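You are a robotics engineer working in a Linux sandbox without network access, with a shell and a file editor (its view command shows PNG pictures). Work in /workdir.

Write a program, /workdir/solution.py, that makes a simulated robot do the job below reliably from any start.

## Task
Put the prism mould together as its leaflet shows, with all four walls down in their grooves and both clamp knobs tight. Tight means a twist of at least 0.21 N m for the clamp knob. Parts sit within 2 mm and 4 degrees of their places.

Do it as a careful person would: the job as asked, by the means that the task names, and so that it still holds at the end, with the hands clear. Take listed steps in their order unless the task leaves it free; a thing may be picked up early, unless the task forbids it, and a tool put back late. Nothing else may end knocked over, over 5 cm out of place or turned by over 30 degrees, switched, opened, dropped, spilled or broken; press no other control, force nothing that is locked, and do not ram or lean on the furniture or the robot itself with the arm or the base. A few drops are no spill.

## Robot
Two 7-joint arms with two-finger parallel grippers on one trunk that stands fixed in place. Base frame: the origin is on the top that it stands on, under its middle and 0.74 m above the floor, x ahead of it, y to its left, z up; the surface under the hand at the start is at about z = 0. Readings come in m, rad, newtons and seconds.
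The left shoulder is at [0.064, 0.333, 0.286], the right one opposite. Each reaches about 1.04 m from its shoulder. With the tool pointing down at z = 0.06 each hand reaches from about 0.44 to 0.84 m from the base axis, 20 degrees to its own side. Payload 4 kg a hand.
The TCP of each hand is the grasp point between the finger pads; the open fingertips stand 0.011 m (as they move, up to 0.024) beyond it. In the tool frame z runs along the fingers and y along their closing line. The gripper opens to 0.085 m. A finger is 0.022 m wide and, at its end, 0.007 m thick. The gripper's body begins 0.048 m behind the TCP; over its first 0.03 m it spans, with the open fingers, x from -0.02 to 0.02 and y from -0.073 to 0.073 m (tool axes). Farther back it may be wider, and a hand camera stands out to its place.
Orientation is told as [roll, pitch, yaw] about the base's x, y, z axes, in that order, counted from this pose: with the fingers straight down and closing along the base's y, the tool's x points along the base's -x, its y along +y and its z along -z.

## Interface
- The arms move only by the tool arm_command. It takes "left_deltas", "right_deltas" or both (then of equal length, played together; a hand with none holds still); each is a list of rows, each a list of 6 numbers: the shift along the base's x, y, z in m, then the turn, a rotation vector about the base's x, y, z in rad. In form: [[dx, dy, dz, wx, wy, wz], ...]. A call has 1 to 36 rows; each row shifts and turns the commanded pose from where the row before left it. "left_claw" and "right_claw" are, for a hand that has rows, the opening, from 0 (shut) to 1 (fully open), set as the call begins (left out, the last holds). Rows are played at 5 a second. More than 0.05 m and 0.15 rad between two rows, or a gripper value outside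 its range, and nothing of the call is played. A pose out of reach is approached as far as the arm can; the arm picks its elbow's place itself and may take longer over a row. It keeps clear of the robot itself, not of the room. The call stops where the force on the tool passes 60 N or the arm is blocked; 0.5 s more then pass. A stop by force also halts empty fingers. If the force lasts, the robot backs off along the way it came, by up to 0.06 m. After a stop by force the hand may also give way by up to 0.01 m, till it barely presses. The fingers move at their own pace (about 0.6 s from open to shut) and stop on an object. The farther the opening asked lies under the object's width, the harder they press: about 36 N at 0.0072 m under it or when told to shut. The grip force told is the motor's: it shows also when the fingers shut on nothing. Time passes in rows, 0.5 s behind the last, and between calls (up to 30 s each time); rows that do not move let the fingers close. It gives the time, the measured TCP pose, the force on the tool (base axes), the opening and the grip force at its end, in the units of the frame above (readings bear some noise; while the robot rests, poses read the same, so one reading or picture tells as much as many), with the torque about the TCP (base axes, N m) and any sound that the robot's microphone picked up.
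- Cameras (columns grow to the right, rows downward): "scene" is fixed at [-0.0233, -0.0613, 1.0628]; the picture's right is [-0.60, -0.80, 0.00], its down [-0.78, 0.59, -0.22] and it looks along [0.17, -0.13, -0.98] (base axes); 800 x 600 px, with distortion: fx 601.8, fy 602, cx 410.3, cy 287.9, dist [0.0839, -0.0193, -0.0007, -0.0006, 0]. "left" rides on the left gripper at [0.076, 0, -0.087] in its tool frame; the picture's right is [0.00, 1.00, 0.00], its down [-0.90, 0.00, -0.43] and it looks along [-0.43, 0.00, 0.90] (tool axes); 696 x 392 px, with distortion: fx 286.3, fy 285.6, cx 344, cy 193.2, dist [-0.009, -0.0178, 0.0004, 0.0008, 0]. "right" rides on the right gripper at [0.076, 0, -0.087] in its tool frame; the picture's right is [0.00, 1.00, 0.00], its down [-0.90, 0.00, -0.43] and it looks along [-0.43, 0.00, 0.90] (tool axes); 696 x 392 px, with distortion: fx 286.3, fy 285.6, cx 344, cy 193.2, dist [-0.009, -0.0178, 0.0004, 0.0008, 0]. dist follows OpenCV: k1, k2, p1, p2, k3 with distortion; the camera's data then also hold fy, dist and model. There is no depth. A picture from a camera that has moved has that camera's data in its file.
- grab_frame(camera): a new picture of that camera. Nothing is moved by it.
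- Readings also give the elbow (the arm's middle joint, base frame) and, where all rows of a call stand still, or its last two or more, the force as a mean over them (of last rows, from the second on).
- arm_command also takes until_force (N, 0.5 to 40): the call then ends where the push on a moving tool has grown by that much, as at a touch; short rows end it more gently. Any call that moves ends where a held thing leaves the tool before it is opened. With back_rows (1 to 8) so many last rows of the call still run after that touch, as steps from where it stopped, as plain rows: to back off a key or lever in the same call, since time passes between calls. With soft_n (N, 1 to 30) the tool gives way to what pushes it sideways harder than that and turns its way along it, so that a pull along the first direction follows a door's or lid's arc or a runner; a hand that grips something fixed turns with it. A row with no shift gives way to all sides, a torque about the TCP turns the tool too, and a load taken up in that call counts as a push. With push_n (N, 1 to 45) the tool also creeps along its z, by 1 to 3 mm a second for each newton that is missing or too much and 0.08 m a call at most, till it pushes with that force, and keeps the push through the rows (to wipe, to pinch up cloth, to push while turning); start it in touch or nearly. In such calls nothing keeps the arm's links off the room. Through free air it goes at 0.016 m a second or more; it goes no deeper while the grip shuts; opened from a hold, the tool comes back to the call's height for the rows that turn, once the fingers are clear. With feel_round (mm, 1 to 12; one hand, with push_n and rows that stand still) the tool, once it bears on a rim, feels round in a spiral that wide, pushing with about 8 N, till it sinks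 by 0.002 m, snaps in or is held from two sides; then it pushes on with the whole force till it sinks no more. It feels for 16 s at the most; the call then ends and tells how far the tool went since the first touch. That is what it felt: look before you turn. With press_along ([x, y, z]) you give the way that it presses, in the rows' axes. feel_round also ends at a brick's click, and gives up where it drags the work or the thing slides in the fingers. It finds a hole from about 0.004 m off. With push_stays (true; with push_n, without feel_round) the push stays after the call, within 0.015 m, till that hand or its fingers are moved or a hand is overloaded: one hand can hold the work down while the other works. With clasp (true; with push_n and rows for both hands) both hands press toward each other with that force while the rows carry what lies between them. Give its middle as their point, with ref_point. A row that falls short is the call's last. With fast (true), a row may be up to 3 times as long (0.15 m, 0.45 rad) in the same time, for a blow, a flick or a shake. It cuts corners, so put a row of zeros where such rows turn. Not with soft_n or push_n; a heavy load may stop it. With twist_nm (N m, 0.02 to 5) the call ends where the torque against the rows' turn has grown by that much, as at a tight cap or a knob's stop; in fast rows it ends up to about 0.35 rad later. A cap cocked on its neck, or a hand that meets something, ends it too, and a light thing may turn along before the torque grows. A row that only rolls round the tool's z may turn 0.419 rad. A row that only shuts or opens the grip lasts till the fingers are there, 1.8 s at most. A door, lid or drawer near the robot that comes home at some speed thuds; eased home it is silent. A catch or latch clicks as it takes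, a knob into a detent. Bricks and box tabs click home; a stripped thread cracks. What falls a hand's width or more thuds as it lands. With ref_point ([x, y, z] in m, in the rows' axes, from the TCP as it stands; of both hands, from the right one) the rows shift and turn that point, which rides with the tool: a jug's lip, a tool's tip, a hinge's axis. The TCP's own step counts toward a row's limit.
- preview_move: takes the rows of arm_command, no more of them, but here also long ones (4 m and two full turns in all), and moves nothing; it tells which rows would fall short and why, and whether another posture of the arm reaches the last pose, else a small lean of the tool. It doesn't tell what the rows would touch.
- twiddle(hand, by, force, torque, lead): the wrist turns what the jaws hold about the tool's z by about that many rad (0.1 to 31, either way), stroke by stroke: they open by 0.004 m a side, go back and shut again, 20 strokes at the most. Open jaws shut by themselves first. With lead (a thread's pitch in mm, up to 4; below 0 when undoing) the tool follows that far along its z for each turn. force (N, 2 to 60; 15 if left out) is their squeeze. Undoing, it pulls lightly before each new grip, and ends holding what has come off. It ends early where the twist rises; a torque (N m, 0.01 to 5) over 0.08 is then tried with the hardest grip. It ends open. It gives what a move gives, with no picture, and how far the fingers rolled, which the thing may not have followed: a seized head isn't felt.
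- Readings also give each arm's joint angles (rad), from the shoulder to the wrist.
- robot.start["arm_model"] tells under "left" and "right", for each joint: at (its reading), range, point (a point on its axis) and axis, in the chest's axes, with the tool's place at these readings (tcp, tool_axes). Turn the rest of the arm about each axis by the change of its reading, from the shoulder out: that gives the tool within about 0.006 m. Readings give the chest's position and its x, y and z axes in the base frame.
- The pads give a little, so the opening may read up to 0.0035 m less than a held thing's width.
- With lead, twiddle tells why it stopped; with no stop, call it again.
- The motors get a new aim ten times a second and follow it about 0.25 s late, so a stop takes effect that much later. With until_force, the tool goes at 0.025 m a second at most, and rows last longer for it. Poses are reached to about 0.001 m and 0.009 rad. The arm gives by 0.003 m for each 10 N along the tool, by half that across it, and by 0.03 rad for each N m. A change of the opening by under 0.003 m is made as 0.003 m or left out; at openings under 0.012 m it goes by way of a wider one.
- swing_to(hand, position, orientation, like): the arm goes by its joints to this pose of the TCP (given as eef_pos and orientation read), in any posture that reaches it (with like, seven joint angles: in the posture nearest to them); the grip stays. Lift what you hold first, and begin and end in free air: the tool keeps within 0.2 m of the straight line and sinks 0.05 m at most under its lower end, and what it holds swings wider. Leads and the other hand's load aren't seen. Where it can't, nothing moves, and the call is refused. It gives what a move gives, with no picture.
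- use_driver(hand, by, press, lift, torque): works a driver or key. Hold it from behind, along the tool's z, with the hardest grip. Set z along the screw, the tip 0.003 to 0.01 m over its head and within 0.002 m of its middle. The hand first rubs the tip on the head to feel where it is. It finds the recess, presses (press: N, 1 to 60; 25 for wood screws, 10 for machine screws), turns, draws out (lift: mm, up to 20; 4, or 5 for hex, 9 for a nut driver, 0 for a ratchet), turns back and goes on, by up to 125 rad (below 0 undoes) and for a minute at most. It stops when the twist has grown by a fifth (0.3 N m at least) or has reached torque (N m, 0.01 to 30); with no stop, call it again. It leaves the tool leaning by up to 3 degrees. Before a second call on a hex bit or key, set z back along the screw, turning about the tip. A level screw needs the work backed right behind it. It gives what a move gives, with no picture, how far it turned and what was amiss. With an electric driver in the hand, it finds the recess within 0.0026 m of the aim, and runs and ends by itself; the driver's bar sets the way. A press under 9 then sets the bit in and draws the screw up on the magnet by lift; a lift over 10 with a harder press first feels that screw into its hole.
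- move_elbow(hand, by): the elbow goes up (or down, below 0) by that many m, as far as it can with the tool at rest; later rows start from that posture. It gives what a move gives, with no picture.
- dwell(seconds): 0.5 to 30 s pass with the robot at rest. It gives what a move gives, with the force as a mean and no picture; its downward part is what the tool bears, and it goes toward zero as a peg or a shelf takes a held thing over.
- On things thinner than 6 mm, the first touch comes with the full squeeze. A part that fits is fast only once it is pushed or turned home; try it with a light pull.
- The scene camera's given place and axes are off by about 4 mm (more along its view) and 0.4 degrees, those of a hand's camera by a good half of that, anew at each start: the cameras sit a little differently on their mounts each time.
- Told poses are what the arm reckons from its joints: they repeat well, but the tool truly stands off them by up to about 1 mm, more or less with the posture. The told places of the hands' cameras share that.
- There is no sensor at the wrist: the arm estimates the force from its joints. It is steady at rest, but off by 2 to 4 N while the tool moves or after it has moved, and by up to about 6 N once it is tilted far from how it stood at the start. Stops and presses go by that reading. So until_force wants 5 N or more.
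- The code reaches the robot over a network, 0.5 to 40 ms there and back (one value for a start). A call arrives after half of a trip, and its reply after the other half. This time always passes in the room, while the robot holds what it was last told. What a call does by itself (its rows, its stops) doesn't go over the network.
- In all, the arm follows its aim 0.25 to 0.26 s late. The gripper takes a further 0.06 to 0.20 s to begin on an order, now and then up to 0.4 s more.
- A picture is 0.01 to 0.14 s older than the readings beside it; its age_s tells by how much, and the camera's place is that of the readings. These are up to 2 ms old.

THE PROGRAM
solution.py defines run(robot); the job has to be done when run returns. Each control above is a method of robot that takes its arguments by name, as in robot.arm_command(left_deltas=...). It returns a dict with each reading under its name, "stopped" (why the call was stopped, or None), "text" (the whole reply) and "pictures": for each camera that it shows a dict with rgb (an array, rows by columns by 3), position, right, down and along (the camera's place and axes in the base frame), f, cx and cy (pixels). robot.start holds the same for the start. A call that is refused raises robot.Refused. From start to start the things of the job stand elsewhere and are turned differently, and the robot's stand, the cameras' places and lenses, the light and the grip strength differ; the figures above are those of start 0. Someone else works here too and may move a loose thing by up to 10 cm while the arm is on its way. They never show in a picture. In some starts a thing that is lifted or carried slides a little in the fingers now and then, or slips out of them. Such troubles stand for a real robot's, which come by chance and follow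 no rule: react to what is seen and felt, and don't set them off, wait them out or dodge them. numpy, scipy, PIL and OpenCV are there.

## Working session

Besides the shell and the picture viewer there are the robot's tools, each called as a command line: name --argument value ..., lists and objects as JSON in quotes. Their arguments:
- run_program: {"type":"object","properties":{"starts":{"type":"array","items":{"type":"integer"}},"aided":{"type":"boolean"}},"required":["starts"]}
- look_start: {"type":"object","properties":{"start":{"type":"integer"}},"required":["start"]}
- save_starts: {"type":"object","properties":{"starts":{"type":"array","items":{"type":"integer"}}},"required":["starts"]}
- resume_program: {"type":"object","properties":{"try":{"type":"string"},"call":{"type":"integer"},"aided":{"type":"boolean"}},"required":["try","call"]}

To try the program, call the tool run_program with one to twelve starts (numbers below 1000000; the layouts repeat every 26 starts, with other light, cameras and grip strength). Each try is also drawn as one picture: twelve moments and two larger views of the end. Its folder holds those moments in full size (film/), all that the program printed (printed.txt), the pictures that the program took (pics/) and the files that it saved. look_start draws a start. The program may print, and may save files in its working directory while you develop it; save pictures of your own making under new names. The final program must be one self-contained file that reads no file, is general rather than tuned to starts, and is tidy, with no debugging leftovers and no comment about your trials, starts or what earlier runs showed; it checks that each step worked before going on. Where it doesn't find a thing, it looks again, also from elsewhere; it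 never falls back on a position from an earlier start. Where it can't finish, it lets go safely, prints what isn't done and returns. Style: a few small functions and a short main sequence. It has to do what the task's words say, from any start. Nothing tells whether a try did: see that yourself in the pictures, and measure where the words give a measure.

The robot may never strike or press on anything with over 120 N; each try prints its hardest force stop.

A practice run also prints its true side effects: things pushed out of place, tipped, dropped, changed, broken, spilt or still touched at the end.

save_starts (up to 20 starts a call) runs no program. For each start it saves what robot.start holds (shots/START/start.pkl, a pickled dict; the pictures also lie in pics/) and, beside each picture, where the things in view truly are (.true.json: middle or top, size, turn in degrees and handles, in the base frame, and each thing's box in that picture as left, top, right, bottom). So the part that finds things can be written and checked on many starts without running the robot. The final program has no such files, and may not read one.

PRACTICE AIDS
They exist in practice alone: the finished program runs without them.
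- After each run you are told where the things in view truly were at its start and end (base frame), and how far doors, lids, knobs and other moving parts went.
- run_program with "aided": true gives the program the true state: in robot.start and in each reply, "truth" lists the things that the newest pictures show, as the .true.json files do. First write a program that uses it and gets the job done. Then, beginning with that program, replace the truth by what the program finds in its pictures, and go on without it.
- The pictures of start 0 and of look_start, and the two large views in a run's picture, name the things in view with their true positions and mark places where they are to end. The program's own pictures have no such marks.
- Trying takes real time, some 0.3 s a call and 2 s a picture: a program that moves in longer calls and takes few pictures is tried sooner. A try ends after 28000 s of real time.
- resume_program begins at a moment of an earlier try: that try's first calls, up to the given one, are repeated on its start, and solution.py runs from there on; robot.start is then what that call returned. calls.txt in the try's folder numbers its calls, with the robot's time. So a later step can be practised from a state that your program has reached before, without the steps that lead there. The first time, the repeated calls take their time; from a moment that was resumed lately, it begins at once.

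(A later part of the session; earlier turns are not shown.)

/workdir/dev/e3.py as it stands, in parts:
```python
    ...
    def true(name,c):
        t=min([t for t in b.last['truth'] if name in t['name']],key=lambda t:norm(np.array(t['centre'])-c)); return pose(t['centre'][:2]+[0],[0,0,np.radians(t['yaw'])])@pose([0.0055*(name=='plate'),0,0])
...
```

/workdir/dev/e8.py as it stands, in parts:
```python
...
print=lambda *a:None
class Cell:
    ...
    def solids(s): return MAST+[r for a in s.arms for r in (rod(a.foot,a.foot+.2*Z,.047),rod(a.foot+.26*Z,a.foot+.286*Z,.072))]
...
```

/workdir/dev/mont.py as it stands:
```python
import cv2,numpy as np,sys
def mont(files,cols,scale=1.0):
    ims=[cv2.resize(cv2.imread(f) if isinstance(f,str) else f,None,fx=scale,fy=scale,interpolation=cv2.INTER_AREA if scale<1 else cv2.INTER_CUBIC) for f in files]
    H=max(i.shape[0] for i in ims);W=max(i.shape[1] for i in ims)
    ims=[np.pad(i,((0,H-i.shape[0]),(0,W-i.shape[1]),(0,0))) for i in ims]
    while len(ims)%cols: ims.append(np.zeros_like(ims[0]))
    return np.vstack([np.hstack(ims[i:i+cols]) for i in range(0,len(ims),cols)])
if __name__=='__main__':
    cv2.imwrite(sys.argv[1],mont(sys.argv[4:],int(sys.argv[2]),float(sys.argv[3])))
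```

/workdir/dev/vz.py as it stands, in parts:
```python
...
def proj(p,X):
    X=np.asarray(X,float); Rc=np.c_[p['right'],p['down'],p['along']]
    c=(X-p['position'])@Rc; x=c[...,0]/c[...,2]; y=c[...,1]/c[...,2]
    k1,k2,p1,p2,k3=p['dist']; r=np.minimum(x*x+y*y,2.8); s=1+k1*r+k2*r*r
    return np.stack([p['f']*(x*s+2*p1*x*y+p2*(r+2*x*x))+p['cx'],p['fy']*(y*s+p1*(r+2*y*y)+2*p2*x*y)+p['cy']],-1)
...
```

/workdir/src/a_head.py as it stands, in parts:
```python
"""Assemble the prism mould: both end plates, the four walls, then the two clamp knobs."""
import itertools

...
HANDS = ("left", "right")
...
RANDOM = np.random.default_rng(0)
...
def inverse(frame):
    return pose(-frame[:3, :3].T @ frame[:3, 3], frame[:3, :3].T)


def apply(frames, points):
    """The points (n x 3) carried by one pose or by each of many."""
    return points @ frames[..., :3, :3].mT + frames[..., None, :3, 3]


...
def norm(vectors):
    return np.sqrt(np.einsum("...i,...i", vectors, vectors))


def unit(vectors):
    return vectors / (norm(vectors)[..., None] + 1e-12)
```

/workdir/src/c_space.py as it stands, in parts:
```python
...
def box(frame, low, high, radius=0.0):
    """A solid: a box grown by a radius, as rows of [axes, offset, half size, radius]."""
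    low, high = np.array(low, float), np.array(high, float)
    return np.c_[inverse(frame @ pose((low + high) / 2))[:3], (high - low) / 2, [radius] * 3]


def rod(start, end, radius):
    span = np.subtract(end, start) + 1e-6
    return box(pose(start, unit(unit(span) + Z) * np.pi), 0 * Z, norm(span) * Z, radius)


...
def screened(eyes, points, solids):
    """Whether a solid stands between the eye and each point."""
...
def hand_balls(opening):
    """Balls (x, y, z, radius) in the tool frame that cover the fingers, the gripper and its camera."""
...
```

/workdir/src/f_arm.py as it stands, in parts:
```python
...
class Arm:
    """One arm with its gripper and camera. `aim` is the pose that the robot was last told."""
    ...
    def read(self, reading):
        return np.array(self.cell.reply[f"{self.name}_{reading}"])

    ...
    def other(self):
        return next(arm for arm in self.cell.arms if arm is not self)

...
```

View /workdir/dev/m1.png

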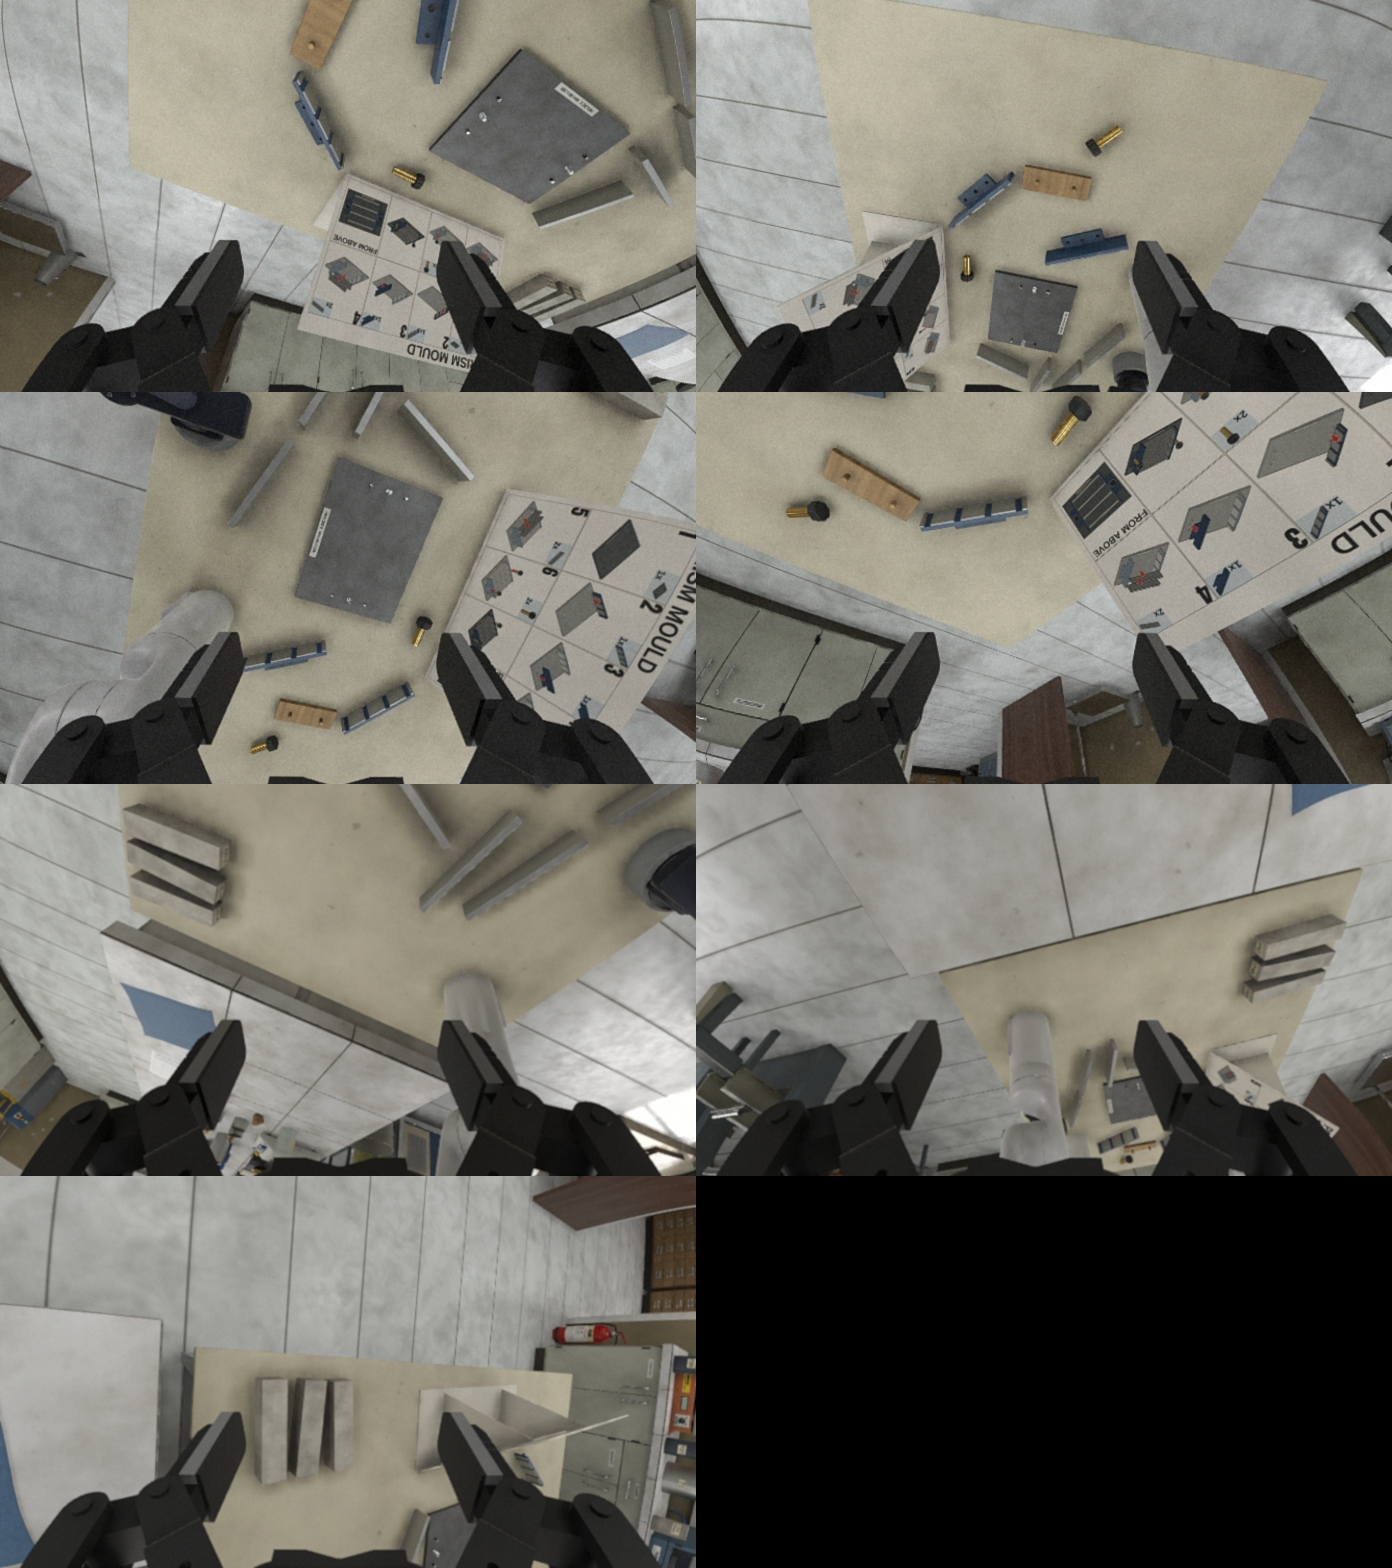

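```bash
cd /workdir && cat > dev/data.py <<'E'
import sys; sys.path.insert(0,'/workdir/dev')
from vz import *
import glob,time
def load(*fs):
    for f in fs: exec(compile(open(f'/workdir/src/{f}.py').read(),f'/workdir/src/{f}.py','exec'),sys.modules['__main__'].__dict__)
def _pose(p,a):
    T=np.eye(4); T[:3,:3]=Rot.from_euler('z',a,degrees=True).as_matrix(); T[:3,3]=p; return T
NAMES={'grooved end plate':'plate','mould wall':'wall','clamp knob':'knob','prism mould base':'base','prism mould leaflet':'leaflet','knob peg block':'block','mortar prism':'prism'}
def conv(t):
    k=NAMES[t['name']]; c=np.array(t['centre'])
    if k=='knob': return k,_pose(c,0)
    T=_pose([c[0],c[1],max(t['foot_top_z'][0],0)],t['yaw'])
    if k=='plate': T=T@_pose([.0055,0,0],-90)
    if k in('block','prism') and t['size'][0]<t['size'][1]: T=T@_pose([0,0,0],90)
    return k,T
def survey(s): return pickle.load(open(glob.glob('/workdir/runs/01[456]_start%s/shots.pkl'%s)[0],'rb'))
STARTS=sorted([int(f.split('start')[1].split('/')[0]) for f in glob.glob('/workdir/runs/01[456]_start*/shots.pkl')],key=lambda s:s%26)
def truth(s):
    L=[t for f in glob.glob(f'/workdir/shots/{s%26}/pics/*.true.json') for t in json.load(open(f))['things']]
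    for s2 in STARTS:
        if s2%26==s%26: L=[t for sh in survey(s2)['shots'] for t in sh['truth']]+L
    R=[]
    for t in L:
        if t['name'] in NAMES:
            k,T=conv(t)
            if not any(k==k2 and np.linalg.norm((T-T2)[:3,3])<.01 for k2,T2 in R): R.append((k,T))
    return R
if __name__=='__main__':
    pickle.dump({s:truth(s) for s in range(26)},open('/workdir/dev/truth.pkl','wb'))
TRUTH=pickle.load(open('/workdir/dev/truth.pkl','rb'))
E
python3 dev/data.py; cat > dev/t7.py <<'E'
from data import *
load('a_head')
from collections import Counter,defaultdict
print({s:dict(c) for s in range(26) for c in [Counter(k for k,T in TRUTH[s])] if sum(c.values())!=14})
print({t['name']:t['size'] for sh in survey(31)['shots'] for t in sh['truth']})
PT={'wall':{'top':((.02,0,.04),Z),'side':((.02,.005,.025),Y),'side ':((.02,-.005,.025),-Y)},'plate':{'top':((.05,-.018,.04),Z),'back':((.01,-.014,.027),Y),'flange':((.018,.004,.006),Z),'pad':((0,-.025,.025),-Y)},'base':{'top':((0,0,.01),Z),'label':((.04,-.092,.01),Z)},'block':{'top':((0,0,.012),Z)},'prism':{'top':((0,0,.04),Z)}}
D=defaultdict(list)
def feat(c):
    l=np.log(c+8.); return np.stack([l.mean(-1),(l[...,0]+l[...,1])/2-l[...,2],l[...,0]-l[...,1]],-1)
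for s in STARTS:
    tb=[]
    for sh in survey(s)['shots'][:-1]:
        p=sh['pic']; F=feat(cv2.GaussianBlur(p['rgb'].astype(np.float32),(0,0),1))
        m=(F[...,1]>.12)&(F[...,1]<.35)&(F[...,0]>4.4); t=np.median(F[m],0); D['table'].append(t); tb.append(t)
        for k,T in TRUTH[s%26]:
            for n,(P,N) in PT.get(k,{}).items():
                P=apply(T,np.array([P]))[0]; d=unit(p['position']-P); u=proj(p,P).round().astype(int)
                if d@T[:3,:3]@N>(.8 if N[2] else .4) and 5<u[0]<690 and 5<u[1]<230 and -d@p['along']>.5 and norm(p['position']-P)<.55: D[k+' '+n.strip()].append(F[u[1],u[0]]-t)
    if s in(31,40,45): print(np.round(np.array(tb).T,3))
for k,v in D.items(): print(k,len(v),*np.round(np.percentile(v,[3,20,50,80,97],axis=0).T,2))
E
cd dev && python3 t7.py
```

```text
{1: {'plate': 2, 'wall': 4, 'knob': 2, 'leaflet': 1, 'base': 1}, 2: {'plate': 2, 'wall': 4, 'knob': 2, 'block': 1, 'leaflet': 1, 'base': 1, 'prism': 2}, 3: {'plate': 2, 'wall': 4, 'knob': 2, 'block': 1, 'base': 1, 'leaflet': 1}, 4: {'plate': 2, 'wall': 4, 'knob': 2, 'block': 1, 'leaflet': 1, 'base': 1, 'prism': 1}, 10: {'plate': 2, 'wall': 4, 'knob': 2, 'block': 1, 'base': 1, 'leaflet': 1, 'prism': 1}, 11: {'plate': 2, 'wall': 4, 'knob': 2, 'leaflet': 1, 'prism': 1, 'block': 1, 'base': 1}, 16: {'plate': 2, 'wall': 4, 'knob': 2, 'leaflet': 1, 'block': 1, 'base': 1}, 17: {'plate': 2, 'wall': 4, 'knob': 2, 'leaflet': 1, 'block': 1, 'base': 1}, 20: {'plate': 2, 'wall': 4, 'knob': 2, 'block': 1, 'leaflet': 1, 'base': 1, 'prism': 1}, 22: {'plate': 2, 'wall': 4, 'knob': 2, 'leaflet': 1, 'block': 1, 'base': 1}, 24: {'plate': 2, 'wall': 4, 'knob': 2, 'leaflet': 1, 'base': 1, 'prism': 3}}Traceback (most recent call last):
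  File "/workdir/dev/t7.py", line 5, in <module>
    print({t['name']:t['size'] for sh in survey(31)['shots'] for t in sh['truth']})
                     ~^^^^^^^^
KeyError: 'size'
```

```bash
cd /workdir/dev && sed -i "s/t\['size'\] for sh/t.get('size') for sh/; /^print({s:dict/d" t7.py && python3 t7.py; cat > t8.py <<'E'
from data import *
load('a_head')
ims=[]
for s in STARTS[1::2]:
    best=[]
    for sh in survey(s)['shots'][:-1]:
        p=sh['pic']
        for k,T in TRUTH[s%26]:
            P=T[:3,3]+.02*Z; u=proj(p,P).round().astype(int)
            if k=='wall' and 80<u[0]<616 and 60<u[1]<220 and unit(P-p['position'])@p['along']>.5: best.append((norm(P-p['position']),p['rgb'][u[1]-60:u[1]+60,u[0]-80:u[0]+80,::-1]))
    best.sort(key=lambda b:b[0]); ims+=[best[0][1],best[len(best)//2][1]]
cv2.imwrite('m1.png',mont(ims[:24],6,1.5))
E
python3 t8.py
```

```text
{'grooved end plate': [0.039, 0.176, 0.04], 'mould wall': [0.165, 0.01, 0.04], 'clamp knob': [0.032, 0.032, 0.062], 'knob peg block': [0.05, 0.13, 0.026], 'prism mould base': [0.26, 0.2, 0.027], 'prism mould leaflet': [0.42, 0.193, 0.265], 'mortar prism': [0.04, 0.16, 0.04], 'cleaning rag': None}
[[5.082 5.104 5.005 5.119 4.983 5.014 5.009]
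 [0.133 0.134 0.14  0.131 0.164 0.16  0.163]
 [0.029 0.03  0.031 0.029 0.044 0.044 0.044]]
[[4.891 4.888 4.995 4.588 4.752 4.903 4.908 4.857]
 [0.273 0.284 0.26  0.138 0.123 0.124 0.125 0.124]
 [0.139 0.141 0.134 0.168 0.039 0.039 0.046 0.04 ]]
[[5.21  5.176 5.134 5.293 4.936 4.94  5.012 4.936]
 [0.136 0.136 0.138 0.135 0.125 0.125 0.128 0.126]
 [0.051 0.051 0.051 0.051 0.034 0.031 0.035 0.033]]
table 196 [nan nan nan nan nan] [nan nan nan nan nan] [nan nan nan nan nan]
plate top 59 [-0.53 -0.42 -0.27 -0.07  0.32] [-0.54 -0.49 -0.33 -0.28 -0.23] [-0.27 -0.23 -0.15 -0.12 -0.09]
plate flange 44 [-0.87 -0.66 -0.52 -0.32  0.06] [-0.57 -0.53 -0.35 -0.32 -0.3 ] [-0.29 -0.26 -0.16 -0.14 -0.12]
base label 21 [-0.07  0.08  0.18  0.36  0.77] [-0.3  -0.23 -0.11 -0.1  -0.08] [-0.15 -0.1  -0.04 -0.03 -0.02]
block top 25 [-0.33 -0.3  -0.26 -0.    0.01] [0.01 0.02 0.23 0.25 0.26] [0.   0.02 0.13 0.14 0.15]
wall top 76 [nan nan nan nan nan] [nan nan nan nan nan] [nan nan nan nan nan]
wall side 6 [-0.57 -0.55 -0.46 -0.18  0.1 ] [-0.09 -0.04 -0.04 -0.03 -0.01] [-0.25 -0.03 -0.02 -0.01 -0.01]
base top 22 [-0.52 -0.46 -0.39 -0.12  0.26] [-0.34 -0.27 -0.13 -0.13 -0.12] [-0.16 -0.11 -0.04 -0.04 -0.03]
plate pad 4 [-0.64 -0.59 -0.54 -0.53 -0.52] [-0.03 -0.02 -0.02 -0.01 -0.01] [-0.01 -0.01 -0.01 -0.01 -0.  ]
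prism top 44 [nan nan nan nan nan] [nan nan nan nan nan] [nan nan nan nan nan]
numpy/_core/fromnumeric.py:3860: RuntimeWarning: Mean of empty slice.
  return _methods._mean(a, axis=axis, dtype=dtype,
numpy/_core/_methods.py:136: RuntimeWarning: invalid value encountered in divide
  ret = um.true_divide(
```

View /workdir/dev/m1.png

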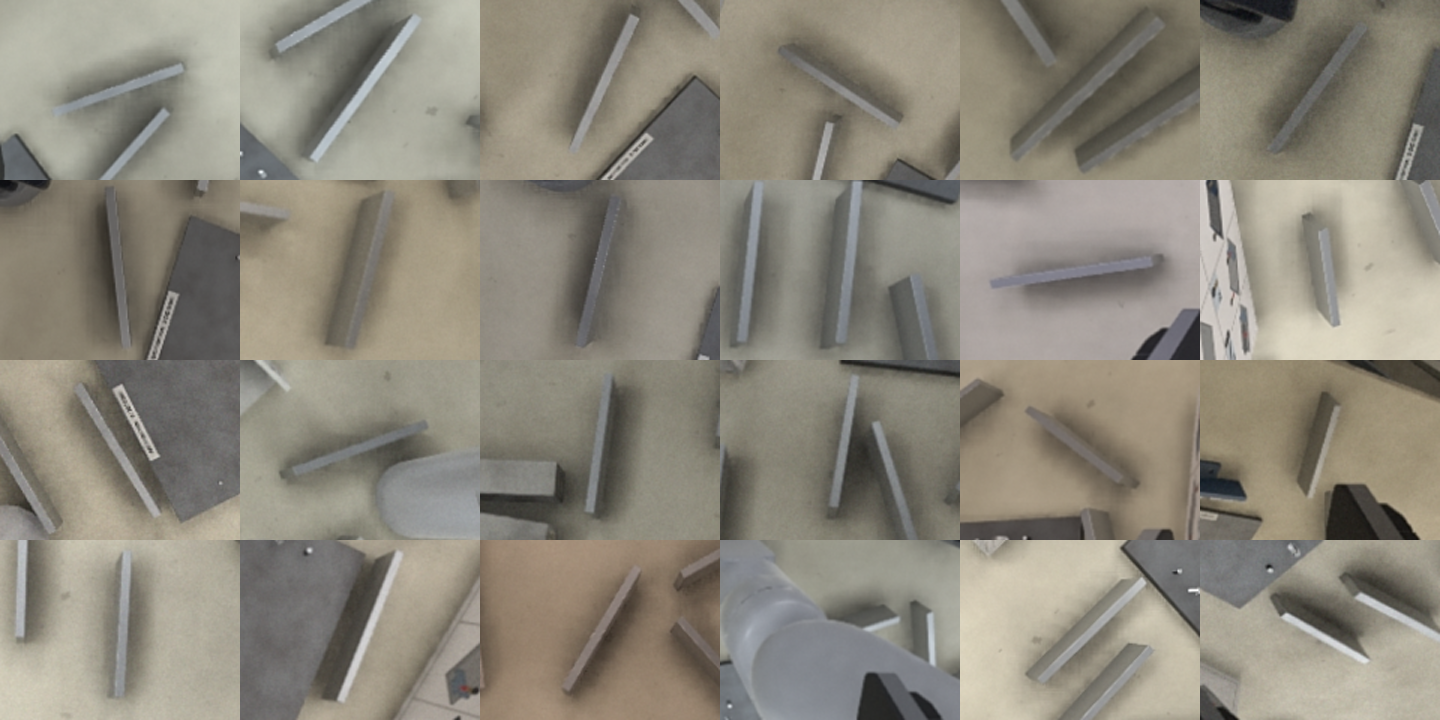

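```bash
cd /workdir/dev && python3 - <<'E'
s=open('t7.py').read()
s=s.replace("m=(F[...,1]>.12)&(F[...,1]<.35)&(F[...,0]>4.4); t=np.median(F[m],0); D['table'].append(t); tb.append(t)",
"""B=[T for k,T in TRUTH[s%26] if k=='base'][0]; G=apply(B,RANDOM.uniform([-.6,-.2,0],[.6,.3,0],(3000,3))); G=G[unit(G-p['position'])@p['along']>.6]; u=proj(p,G).round().astype(int); u=u[(u>0).all(1)&(u<[696,230]).all(1)]
        if len(u)<300: continue
        f=F[u[:,1],u[:,0]]; t=np.median(f[f[:,1]>np.percentile(f[:,1],40)],0); D['table'].append(t); tb.append(t); D['noise'].append([np.median(abs(np.diff(p['rgb'][:200,:,1].astype(float),2)))])""").replace("(.8 if N[2] else .4)","(.8 if N[2] else .3)").replace("if s in(31,40,45)","if s in(31,40,45,36)")
s='\n'.join(l for l in s.split('\n') if not l.startswith('print({'))
s+='''
for sh in pickle.load(open('/workdir/runs/004_start4/shots.pkl','rb')):
    F=feat(cv2.GaussianBlur(sh['pic']['rgb'].astype(np.float32),(0,0),1)); f=F[:230].reshape(-1,3); print(sh['hand'][0],sh['name'],np.median(f[f[:,1]>np.percentile(f[:,1],80)],0).round(2),F[380,100].round(2)[0],end='; ')
'''
open('t7.py','w').write(s)
E
python3 t7.py
```

```text
[[5.042 5.086 4.993 5.105 5.015 5.039]
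 [0.137 0.14  0.143 0.136 0.164 0.16 ]
 [0.03  0.031 0.032 0.029 0.045 0.045]]
[[5.097 5.131 5.2   5.022 5.053 5.028 5.061]
 [0.126 0.125 0.115 0.159 0.154 0.161 0.151]
 [0.032 0.032 0.029 0.06  0.06  0.06  0.059]]
[[5.148 5.125 5.18  5.214 4.99  5.081 5.171 5.038]
 [0.058 0.061 0.056 0.063 0.11  0.108 0.097 0.085]
 [0.02  0.021 0.02  0.021 0.036 0.035 0.033 0.031]]
[[5.194 5.097 5.101 5.276 5.262 5.163 5.27  5.163]
 [0.138 0.14  0.136 0.141 0.107 0.108 0.094 0.104]
 [0.052 0.052 0.05  0.052 0.027 0.027 0.023 0.027]]
table 163 [4.88 4.99 5.1  5.2  5.33] [0.05 0.08 0.12 0.16 0.23] [-0.01  0.02  0.04  0.06  0.12]
noise 163 [1. 1. 2. 3. 3.]
plate top 59 [-0.48 -0.42 -0.36 -0.29 -0.16] [-0.36 -0.33 -0.3  -0.26 -0.22] [-0.17 -0.15 -0.13 -0.11 -0.08]
plate flange 44 [-0.86 -0.69 -0.64 -0.56 -0.41] [-0.36 -0.35 -0.33 -0.31 -0.29] [-0.18 -0.16 -0.15 -0.14 -0.12]
base label 21 [-0.06  0.05  0.12  0.15  0.2 ] [-0.11 -0.11 -0.09 -0.09 -0.08] [-0.04 -0.03 -0.03 -0.03 -0.02]
plate pad 12 [-0.67 -0.56 -0.55 -0.51 -0.4 ] [-0.07 -0.04 -0.03 -0.02 -0.  ] [-0.02 -0.02 -0.01 -0.01 -0.  ]
block top 25 [-0.34 -0.3  -0.26 -0.22 -0.16] [0.21 0.22 0.24 0.25 0.27] [0.12 0.13 0.14 0.14 0.16]
wall top 76 [-0.32 -0.23 -0.07  0.06  0.16] [-0.14 -0.13 -0.12 -0.11 -0.08] [-0.05 -0.04 -0.04 -0.03 -0.02]
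wall side 15 [-0.65 -0.55 -0.47 -0.44 -0.41] [-0.05 -0.04 -0.03 -0.02 -0.02] [-0.02 -0.02 -0.01 -0.01 -0.01]
base top 22 [-0.51 -0.49 -0.41 -0.36 -0.33] [-0.14 -0.13 -0.13 -0.13 -0.12] [-0.05 -0.04 -0.04 -0.04 -0.03]
plate back 3 [-1.21 -1.17 -1.09 -1.06 -1.04] [-0.59 -0.57 -0.53 -0.53 -0.53] [-0.38 -0.36 -0.32 -0.32 -0.31]
prism top 41 [-0.04  0.    0.06  0.09  0.1 ] [-0.08 -0.07 -0.07 -0.06 -0.05] [-0.02 -0.02 -0.02 -0.01 -0.01]
r base [4.87 0.11 0.  ] 3.92; r base [4.87 0.12 0.  ] 3.51; r base [4.87 0.11 0.  ] 3.12; r base [4.9  0.11 0.  ] 3.01; r base [ 4.83  0.11 -0.  ] 3.91; r base [4.84 0.12 0.  ] 3.37; r base [ 4.84  0.1  -0.  ] 3.06; r base [ 4.77  0.11 -0.  ] 2.96; r pins [4.84 0.12 0.  ] 3.41; r pins [ 4.87  0.1  -0.01] 2.71; r pins [4.88 0.11 0.  ] 3.26; r pins [4.82 0.11 0.  ] 3.92; r pins [ 4.8   0.11 -0.  ] 3.41; r pins [4.67 0.11 0.  ] 2.71; r pins [4.85 0.12 0.  ] 3.34; r plate [ 4.85  0.11 -0.  ] 2.9; r plate [4.74 0.11 0.  ] 3.75; r plate [ 4.82  0.11 -0.  ] 3.34; r plate [ 4.9   0.11 -0.  ] 2.97; r wall [4.68 0.12 0.  ] 3.37; r wall [4.82 0.12 0.01] 3.96; r wall [4.79 0.12 0.  ] 3.02; l base [4.79 0.13 0.02] 3.85; l base [4.86 0.14 0.02] 3.37; l base [4.91 0.13 0.02] 3.26; l base [4.9  0.13 0.02] 3.23; l base [4.78 0.12 0.02] 3.89; l base [4.99 0.13 0.02] 3.52; l base [4.83 0.12 0.02] 3.11; l base [4.8  0.13 0.02] 3.12; l knob [4.65 0.13 0.03] 3.74; l knob [4.74 0.14 0.03] 3.41; l knob [4.83 0.14 0.03] 2.98; 
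```

```bash
cd /workdir
cat > src/d_shapes.py <<'E'


# ---------------------------------------------------------------- the things on the table

# Ranges of log brightness and of log yellowness, both counted from those of the table.
MATERIALS = {"table": (-0.35, 0.3, -0.035, 0.045), "steel": (-0.6, 0.6, -0.18, -0.07), "iron": (-0.9, -0.1, -0.19, -0.08),
             "blue": (-2, 0.5, -1, -0.19), "paper": (-0.25, 0.7, -0.14, -0.01), "mortar": (-0.25, 0.4, -0.1, -0.035),
             "wood": (-0.8, 0.2, 0.13, 0.4), "brass": (-2, 0.6, 0.14, 2), "black": (-3, -0.6, -0.2, 0.1)}


class Shape:
    """The model of a kind of thing: solids, points on its edges, coloured spots on its faces.

    Pieces are (material, low corner, high corner) in mm; round pieces are cylinders along z.
    `rests` are the poses in which the thing can lie on a level top.
    """

    def __init__(self, name, count, pieces, rests=(pose(),), rounded=False):
        self.name, self.count, self.rests, self.rounded = name, count, np.array(rests), rounded
        self.solids, edges, spots = [], [], []
        for material, *corners in pieces:
            low, high = np.array(corners) / 1000
            if rounded:
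                inner = [0.707, 0.707, 1]
                self.solids += [box(pose(turn=k * np.pi / 6 * Z), low * inner, high * inner) for k in range(3)]
            else:
                self.solids.append(box(pose(), low, high))
            if material:
                edge, spot = (cylinder_marks if rounded else box_marks)(low, high)
                edges += edge
                spots += [(*place, *normal, list(MATERIALS).index(material)) for place, normal in spot]
        self.edges, self.spots = RANDOM.permutation(np.array(edges)), np.array(spots)
        self.body = np.array(pieces[0][1:]) / 1000
        self.middle = (self.edges[:, 0].min(0) + self.edges[:, 0].max(0)) / 2

    def outline(self, eyes, count=None):
        """Edge points, their directions, and which of them show from each eye (in the thing's frame)."""
        points, ways, normals = np.moveaxis(self.edges[:count], 1, 0)
        sight = eyes - points
        facing = (unit(sight * [1, 1, 0]) * normals).sum(-1)
        shown = np.where(normals[:, 2] == 0, np.abs(facing) < 0.135, (facing > 0) | (sight[..., 2] * normals[:, 2] > 0))
        return points, ways, shown & ~screened(eyes, points, self.solids)


def spaced(length, pitch):
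    count = int(np.clip(length / pitch, 1, 50))
    return (np.arange(count) + 0.5) / count


def box_marks(low, high):
    """Edge points (place, direction, no normal) and face spots (place, normal) of a box."""
    size, edges, spots = high - low, [], []
    for a, b, c in (X, Y, Z), (Y, Z, X), (Z, X, Y):
        edges += [(low + size * (t * a + i * b + j * c), a, 0 * a)
                  for t in spaced(size @ a, 0.003) for i in (0, 1) for j in (0, 1) if size @ a > 0.002]
        spots += [(low + size * (i * a + s * b + t * c), (2 * i - 1) * a)
                  for i in (0, 1) for s in spaced(size @ b, size.max() / 7) for t in spaced(size @ c, size.max() / 7)
                  if min(size @ b, size @ c) > 0.005]
    return edges, spots


def cylinder_marks(low, high):
    """The same for a cylinder along z; its side shows as an edge only where it is seen grazing."""
    edges, spots = [], []
    for k, angle in enumerate(np.arange(24) * np.pi / 12):
        out = np.array([np.cos(angle), np.sin(angle), 0])
        foot, top = high[0] * out + low[2] * Z, high[0] * out + high[2] * Z
        edges += [(foot, np.cross(Z, out), out - Z), (top, np.cross(Z, out), out + Z)] * (high[0] > 0.01 or k % 2)
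        edges += [(foot + t * (top - foot), Z, out) for t in spaced(high[2] - low[2], 0.003)]
        spots += [(foot + t * (top - foot), out) for t in (0.2, 0.5, 0.8) if k % 2]
        spots += [(top - 0.4 * high[0] * out, Z)] * (k % 4 == 0)
    return edges, spots


def rolled(degrees, height=0.0):
    return pose(height * Z, np.radians(degrees) * X)


BASE = Shape("base", 1, [("iron", (-130, -100, 0), (130, 100, 10)), ("paper", (-45, -98, 5), (45, -86, 10.3)),
                         *((None, (x - r, y - r, 10), (x + r, y + r, top))
                           for x in (-105, 105) for y, r, top in ((0, 4, 27), (-33, 3, 20), (33, 3, 20)))])
PLATE = Shape("end plate", 2, [("blue", (-88, -22, 0), (88, -14, 40)), ("blue", (-45, -14, 0), (45, 14, 6)),
                               *(("steel", (max(x - 19.5, -88), -25, 0), (min(x + 19.5, 88), -21.7, 39.8)) for x in range(-100, 101, 50))],
              [pose(), rolled(90, 0.025), rolled(-129.5, 0.0146), rolled(180, 0.04)])
WALL = Shape("wall", 4, [("steel", (-82.5, -5, 0), (82.5, 5, 40))], [pose(), rolled(90, 0.005)])
KNOB = Shape("clamp knob", 2, [("black", (-15.5, -15.5, 46), (15.5, 15.5, 62)), ("brass", (-8, -8, 0), (8, 8, 47))],
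             [rolled(81, 0.008), pose(), rolled(180, 0.062), rolled(66, 0.008), rolled(100, 0.025)], rounded=True)
BLOCK = Shape("peg block", 1, [("wood", (-65, -25, 0), (65, 25, 12)), *((None, (x - 4, -4, 12), (x + 4, 4, 26)) for x in (-35, 35))])
PRISM = Shape("mortar prism", 3, [("mortar", (-80, -20, 0), (80, 20, 40))])
LEAFLET = Shape("leaflet", 1, [("paper", (-210, 0, -3), (210, 297, 0)), (None, (-150, 60, -130), (150, 200, -3))], [rolled(62, 0.003)])
E
cat > src/e_vision.py <<'E'


# ---------------------------------------------------------------- pictures

BLEND = np.array([[1 / 3, 0.5], [1 / 3, 0.5], [1 / 3, -1]], np.float32)


def camera_pose(picture):
    axes = np.c_[picture["right"], picture["down"], picture["along"]]
    return pose(picture["position"], Rotation.from_matrix(axes).as_matrix())


class Lens:
    """A hand camera: its optics, how it truly sits on its mount and how it renders the table's colour."""

    def __init__(self, picture):
        self.focal, self.centre = np.array([picture["f"], picture["fy"]]), np.array([picture["cx"], picture["cy"]])
        self.size = np.array(picture["rgb"].shape[1::-1])
        matrix = np.c_[np.diag([*self.focal, 1])[:, :2], [*self.centre, 1]]
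        self.maps = cv2.initUndistortRectifyMap(matrix, np.array(picture["dist"]), None, matrix, self.size.tolist(), cv2.CV_32FC1)
        self.grid = self.rays(np.stack(np.meshgrid(*(np.arange(1.5, n, 4) for n in self.size)), -1))
        self.mount_error, self.table_colours = np.zeros(6), []

    def rays(self, pixels):
        return unit(np.concatenate([(pixels - self.centre) / self.focal, np.ones_like(pixels[..., :1])], -1))

    def pixels(self, points):
        return points[..., :2] / np.maximum(points[..., 2:], 1e-4) * self.focal + self.centre

    def read(self, image, pixels):
        """The image's values at these pixels; those outside it get the value of its rim."""
        pixels = np.clip(pixels + 0.5, 0, self.size - 1).astype(int)
        return image[pixels[..., 1], pixels[..., 0]]

    def unhidden(self, balls, hidden=False):
        """The part of the picture that these balls (in the camera's frame) leave free."""
        balls = balls[balls[:, 2] > balls[:, 3]]
        hidden = hidden | (self.grid @ balls[:, :3].T > np.sqrt(norm(balls[:, :3]) ** 2 - (balls[:, 3] + 0.002) ** 2)).any(-1)
        free = cv2.resize(np.uint8(~hidden), self.size.tolist(), interpolation=cv2.INTER_NEAREST) > 0
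        return np.pad(free[5:-5, 5:-5], 5)


class View:
    """One picture, straightened, with its edges by direction and its materials."""

    def __init__(self, picture, lens, balls, solids):
        self.lens, self.told = lens, camera_pose(picture)
        rgb = cv2.remap(picture["rgb"], *lens.maps, cv2.INTER_CUBIC).astype(np.float32)
        self.light = cv2.GaussianBlur((rgb / 128) ** 2.2, (0, 0), 0.6)
        self.colour = np.log(cv2.GaussianBlur(rgb, (0, 0), 1.0) + 8) @ BLEND
        ground = self.on_level(lens.grid, 0.02)
        self.free = lens.unhidden(balls, screened(self.told[:3, 3], ground, solids))
        ahead = self.colour[1::4, 1::4][self.free[1::4, 1::4] & (np.abs(ground - [0.35, -0.05, 0]) < [0.3, 0.45, 0.1]).all(-1)]
        if self.told[2, 3] > 0.3 and len(ahead) > 1000 or not lens.table_colours:
            ahead = ahead if len(ahead) > 1000 else self.colour[self.free]
            lens.table_colours.append(np.median(ahead[ahead[:, 1] > np.median(ahead[:, 1])], 0))
        self.edge_gaps = edge_distances(self.colour, self.free)

    @property
    def pose(self):
        return self.told @ pose(*np.split(self.lens.mount_error, 2))

    def on_level(self, rays, height):
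        """Where these rays of the camera meet a level plane."""
        camera = self.pose
        rays = rays @ camera[:3, :3].T
        return camera[:3, 3] + rays * ((camera[2, 3] - height) / np.maximum(-rays[..., 2], 0.05))[..., None]

    def is_material(self, colour, index):
        ranges = np.array(list(MATERIALS.values()))[index]
        colour = colour - np.median(self.lens.table_colours, 0)
        return ((colour > ranges[..., ::2]) & (colour < ranges[..., 1::2])).all(-1)


def edge_distances(colour, free):
    """For each pixel and each of eight directions, the distance to the nearest edge that runs that way."""
    sharp = (colour - cv2.GaussianBlur(colour, (0, 0), 4)) * np.float32([1000, 1400])
    slopes = [cv2.Sobel(sharp, cv2.CV_32F, *order, scale=1 / 8) for order in ((1, 0), (0, 1))]
    edges = (cv2.Canny(*(np.int16(slope) for slope in slopes), 10, 20, L2gradient=True) > 0) & free
    doubled = ((slopes[1] - 1j * slopes[0]) ** 2).sum(-1)
    doubled = np.arctan2(*(cv2.blur(part, (3, 3)) for part in (doubled.imag, doubled.real)))
    layers = [cv2.distanceTransform(np.uint8(~(edges & (np.cos(doubled - k * np.pi / 4) > 0.72))), cv2.DIST_L2, 3) for k in range(8)]
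    return np.uint8(np.minimum(np.dstack(layers) * 4, 255))


def likeness(shape, poses, views, solids=(), slack=2.5, count=160):
    """For each pose: how well the pictures bear out its edges and its colours, and how much of it they show."""
    hits, shown, whole, matched, tried = 0, 0, 1e-6, 0, 0
    places, normals, materials = shape.spots[:, :3], shape.spots[:, 3:6], shape.spots[:, 6].astype(int)
    groups = materials[:, None] == np.unique(materials)
    for view in views:
        lens, local = view.lens, inverse(view.pose) @ poses
        eyes = -local[:, None, :3, 3] @ local[:, :3, :3]

        def in_sight(points):
            pixels = lens.pixels(apply(local, points))
            return pixels, lens.read(view.free, pixels) & ~screened(view.pose[:3, 3], apply(poses, points), solids)

        weight = np.clip(2.2 - 2.5 * norm(eyes - shape.middle), 0.01, 1)
        points, ways, facing = shape.outline(eyes, count)
        pixels, free = in_sight(points)
        run = lens.pixels(apply(local, points + 1e-4 * ways)) - pixels
        layer = np.round(np.arctan2(run[..., 1:], run[..., :1]) * 8 / np.pi).astype(int) % 8
        gap = np.take_along_axis(lens.read(view.edge_gaps, pixels), layer, -1)[..., 0] / 4
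        share = weight * (facing & free) / (facing.sum(1, keepdims=True) + 1)
        hits, shown = hits + (share * np.exp(-(gap / slack) ** 2)).sum(1), shown + share.sum(1)
        pixels, free = in_sight(places)
        free &= (poses[:, 2, :3] @ normals.T > (-0.1 if shape.rounded else 0.4)) & ((unit(eyes - places) * normals).sum(-1) > 0.25)
        share = weight * (free & ~screened(eyes, places, shape.solids))
        matched, tried = matched + (share * view.is_material(lens.read(view.colour, pixels), materials)) @ groups, tried + share @ groups
    return hits / (shown + 0.05), ((matched + 0.5) / (tried + 1)).min(1), shown


def guesses(shape, view, rests):
    """Poses that the picture suggests: a long edge on a straight line, or a knob's head on a dark patch."""
    result = [np.zeros((0, 4, 4))]
    for rest in rests:
        if shape.rounded:
            head = apply(rest, shape.body).mean(0)
            dark = view.is_material(view.colour, list(MATERIALS).index("black")) & view.free
            depth = cv2.GaussianBlur(cv2.distanceTransform(np.uint8(dark), cv2.DIST_L2, 5), (0, 0), 1.5)
            peaks = np.argwhere((depth > 2.5) & (depth == cv2.dilate(depth, np.ones((11, 11)))))[:60, ::-1]
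            places = np.repeat(view.on_level(view.lens.rays(peaks), head[2]), 24, 0)
            result.append(level_poses(places, np.arange(len(places)) * np.pi / 12) @ pose(-head) @ rest)
            continue
        corners = np.array(list(itertools.product(*shape.body.T)))
        for pair in itertools.permutations(corners, 2):
            first, last = apply(rest, np.array(pair))
            if np.count_nonzero(pair[0] - pair[1]) == 1 and norm(last - first) > 0.1:
                ends = view.on_level(view.lines, np.array([first[2], last[2]]))
                run, edge = (ends[:, 1] - ends[:, 0]) @ [1, 1j, 0], (last - first) @ [1, 1j, 0]
                fits = (np.abs(run / edge) > 0.35) & (np.abs(run / edge) < 1.3)
                result.append(level_poses(ends[fits, 0], np.angle(run[fits] / edge)) @ pose(-first) @ rest)
    return np.concatenate(result)


def level_poses(places, angles):
    result = np.tile(np.eye(4), (len(places), 1, 1))
    result[:, 0, 0] = result[:, 1, 1] = np.cos(angles)
    result[:, 1, 0], result[:, 0, 1], result[:, :3, 3] = np.sin(angles), -np.sin(angles), places
    return result


def straight_lines(view):
    """The rays to both ends of each straight edge in the picture, either way round."""
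    found = [cv2.createLineSegmentDetector(quant=1.5).detect(np.uint8(np.clip(128 + gain * (layer - np.median(layer)), 0, 255)))[0]
             for layer, gain in zip(cv2.split(view.colour), (130, 300))]
    ends = np.concatenate([np.zeros((0, 1, 4))] + [lines for lines in found if lines is not None]).reshape(-1, 2, 2)
    ends = ends[(norm(ends[:, 1] - ends[:, 0]) > 18) & view.lens.read(view.free, ends.mean(1))]
    return view.lens.rays(np.vstack([ends, ends[:, ::-1]]))
View.lines=functools.cached_property(straight_lines); View.lines.__set_name__(View,'lines')
E
sed -i 's/^import itertools/import functools\nimport itertools/' src/a_head.py
cat > dev/vw.py <<'E'
from data import *
import __main__ as M
load('a_head','b_kin','c_space','d_shapes','e_vision','f_arm')
SH=dict(base=M.BASE,plate=M.PLATE,wall=M.WALL,knob=M.KNOB,block=M.BLOCK,prism=M.PRISM,leaflet=M.LEAFLET)
class C0: pass
def views(D):
    c=C0(); c.reply=dict(D['start'],pictures={s['hand']:s['pic'] for s in D['shots']}); c.arms=[M.Arm(c,h) for h in M.HANDS]; V=[]; Z=M.Z
    for s in D['shots']:
        if s['hand']=='scene': continue
        c.reply=s['reply']; a=c.arms[M.HANDS.index(s['hand'])]
        b=M.hand_balls(a.read('width')); b[:,:3]=M.apply(M.inverse(M.camera_pose(s['pic']))@a.tool,b[:,:3])
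        v=M.View(s['pic'],a.lens,b,M.MAST+[r for a in c.arms for r in (M.rod(a.foot,a.foot+.2*Z,.047),M.rod(a.foot+.26*Z,a.foot+.286*Z,.072))]+a.solids(a.posture)[:2]+a.other.solids(a.other.posture))
        v.rgb=cv2.remap(s['pic']['rgb'],*a.lens.maps,cv2.INTER_CUBIC); V.append(v)
    return V
def draw(v,items,k=1,edges=False):
    im=np.clip((v.light[...,::-1]**(1/2.2))*150,0,255).astype(np.uint8); im[~v.free]=im[~v.free]*.7+[60,0,0]
    if edges: im[v.edge_gaps.min(-1)==0]=(0,255,255)
    im=cv2.resize(im,None,fx=k,fy=k,interpolation=cv2.INTER_CUBIC)
    for sh,T,*col in items:
        L=M.inverse(v.pose)@T; P,_,ok=sh.outline(M.inverse(L)[:3,3]); u=((v.lens.pixels(M.apply(L,P[ok]))+.5)*k).astype(int); u=u[(u>=0).all(1)&(u<im.shape[1::-1]).all(1)]
        im[u[:,1],u[:,0]]=col[0] if col else (0,0,255)
    return im
E
cat > dev/t9.py <<'E'
from vw import *
s=int(sys.argv[1]); t=time.time(); V=views(survey(s)); print((time.time()-t)/len(V))
it=[(SH[k],T@pose([0,-.0965,0])@LEAFLET.rests[0] if k=='leaflet' else T) for k,T in TRUTH[s%26] if k!='knob']
for sh,T in it: print(sh.name,len(sh.edges),len(sh.spots),np.round(likeness(sh,T[None],V),2).ravel())
cv2.imwrite('m1.png',mont([draw(V[int(i)],it,edges=True) for i in sys.argv[2:]],2))
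E
cd dev; python3 t9.py 31 0 2 4 6
```

```text
Traceback (most recent call last):
  File "/workdir/dev/t9.py", line 1, in <module>
    from vw import *
  File "/workdir/dev/vw.py", line 3, in <module>
    load('a_head','b_kin','c_space','d_shapes','e_vision','f_arm')
    ~~~~^^^^^^^^^^^^^^^^^^^^^^^^^^^^^^^^^^^^^^^^^^^^^^^^^^^^^^^^^^
  File "/workdir/dev/data.py", line 5, in load
    for f in fs: exec(compile(open(f'/workdir/src/{f}.py').read(),f'/workdir/src/{f}.py','exec'),sys.modules['__main__'].__dict__)
                 ~~~~^^^^^^^^^^^^^^^^^^^^^^^^^^^^^^^^^^^^^^^^^^^^^^^^^^^^^^^^^^^^^^^^^^^^^^^^^^^^^^^^^^^^^^^^^^^^^^^^^^^^^^^^^^^^^
  File "/workdir/src/d_shapes.py", line 86, in <module>
    KNOB = Shape("clamp knob", 2, [("black", (-15.5, -15.5, 46), (15.5, 15.5, 62)), ("brass", (-8, -8, 0), (8, 8, 47))],
  File "/workdir/src/d_shapes.py", line 29, in __init__
    edge, spot = (cylinder_marks if rounded else box_marks)(low, high)
                 ~~~~~~~~~~~~~~~~~~~~~~~~~~~~~~~~~~~~~~~~~~^^^^^^^^^^^
  File "/workdir/src/d_shapes.py", line 68, in cylinder_marks
    edges += [(foot, np.cross(Z, out), out - Z), (top, np.cross(Z, out), out + Z)] * (high[0] > 0.01 or k % 2)
             ~~~~~~~~~~~~~~~~~~~~~~~~~~~~~~~~~~~~~~~~~~~~~~~~~~~~~~~~~~~~~~~~~~~~~~^~~~~~~~~~~~~~~~~~~~~~~~~~~
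TypeError: can't multiply sequence by non-int of type 'numpy.bool'
```

View /workdir/dev/m1.png

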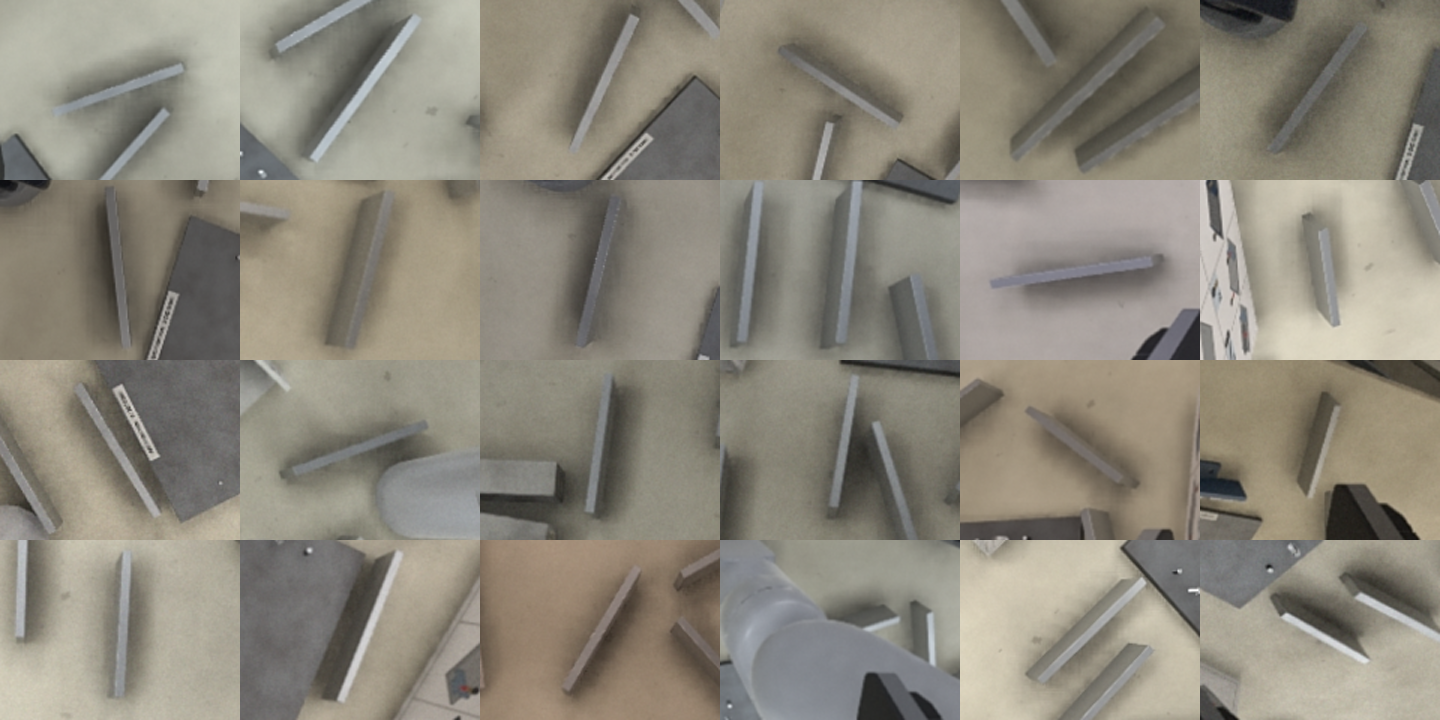

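```bash
cd /workdir/dev; sed -i 's/ \* (high\[0\] > 0.01 or k % 2)/ * int(high[0] > 0.01 or k % 2)/' ../src/d_shapes.py; rm -f m1.png; python3 t9.py 31 0 2 4 6
```

```text
Traceback (most recent call last):
  File "/workdir/dev/t9.py", line 2, in <module>
    s=int(sys.argv[1]); t=time.time(); V=views(survey(s)); print((time.time()-t)/len(V))
                                         ~~~~~^^^^^^^^^^^
  File "/workdir/dev/vw.py", line 12, in views
    v=M.View(s['pic'],a.lens,b,M.MAST+[r for a in c.arms for r in (M.rod(a.foot,a.foot+.2*Z,.047),M.rod(a.foot+.26*Z,a.foot+.286*Z,.072))]+a.solids(a.posture)[:2]+a.other.solids(a.other.posture))
  File "/workdir/src/e_vision.py", line 57, in __init__
    self.edge_gaps = edge_distances(self.colour, self.free)
                     ~~~~~~~~~~~~~~^^^^^^^^^^^^^^^^^^^^^^^^
  File "/workdir/src/e_vision.py", line 79, in edge_distances
    edges = (cv2.Canny(*(np.int16(slope) for slope in slopes), 10, 20, L2gradient=True) > 0) & free
             ~~~~~~~~~^^^^^^^^^^^^^^^^^^^^^^^^^^^^^^^^^^^^^^^^^^^^^^^^^^^^^^^^^^^^^^^^^
cv2.error: OpenCV(4.12.0) /io/opencv/modules/imgproc/src/canny.cpp:864: error: (-215:Assertion failed) _dx.type() == CV_16SC1 || _dx.type() == CV_16SC3 in function 'Canny'
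```

View /workdir/dev/m1.png

```text
The path /workdir/dev/m1.png does not exist. Please provide a valid path.
```

```bash
cd /workdir/dev; sed -i 's/np.int16(slope) for slope/np.int16(slope[..., [0, 1, 1]]) for slope/' ../src/e_vision.py; rm -f m1.png; python3 t9.py 31 0 2 4 6 2>&1 | tail -20
```

```text
0.101700987134661
end plate 876 356 [0.73 0.5  3.04]
end plate 876 356 [0.67 0.5  1.56]
wall 264 30 [0.67 0.91 1.35]
wall 264 30 [0.65 0.9  1.39]
wall 264 30 [0.62 0.95 1.75]
wall 264 30 [0.73 0.88 1.82]
peg block 252 46 [0.85 0.99 2.63]
base 552 124 [0.84 0.95 1.75]
leaflet 404 56 [0.64 0.62 1.59]
mortar prism 304 30 [0.7  0.96 1.84]
mortar prism 304 30 [0.74 0.95 1.82]
mortar prism 304 30 [0.72 0.96 1.78]
```

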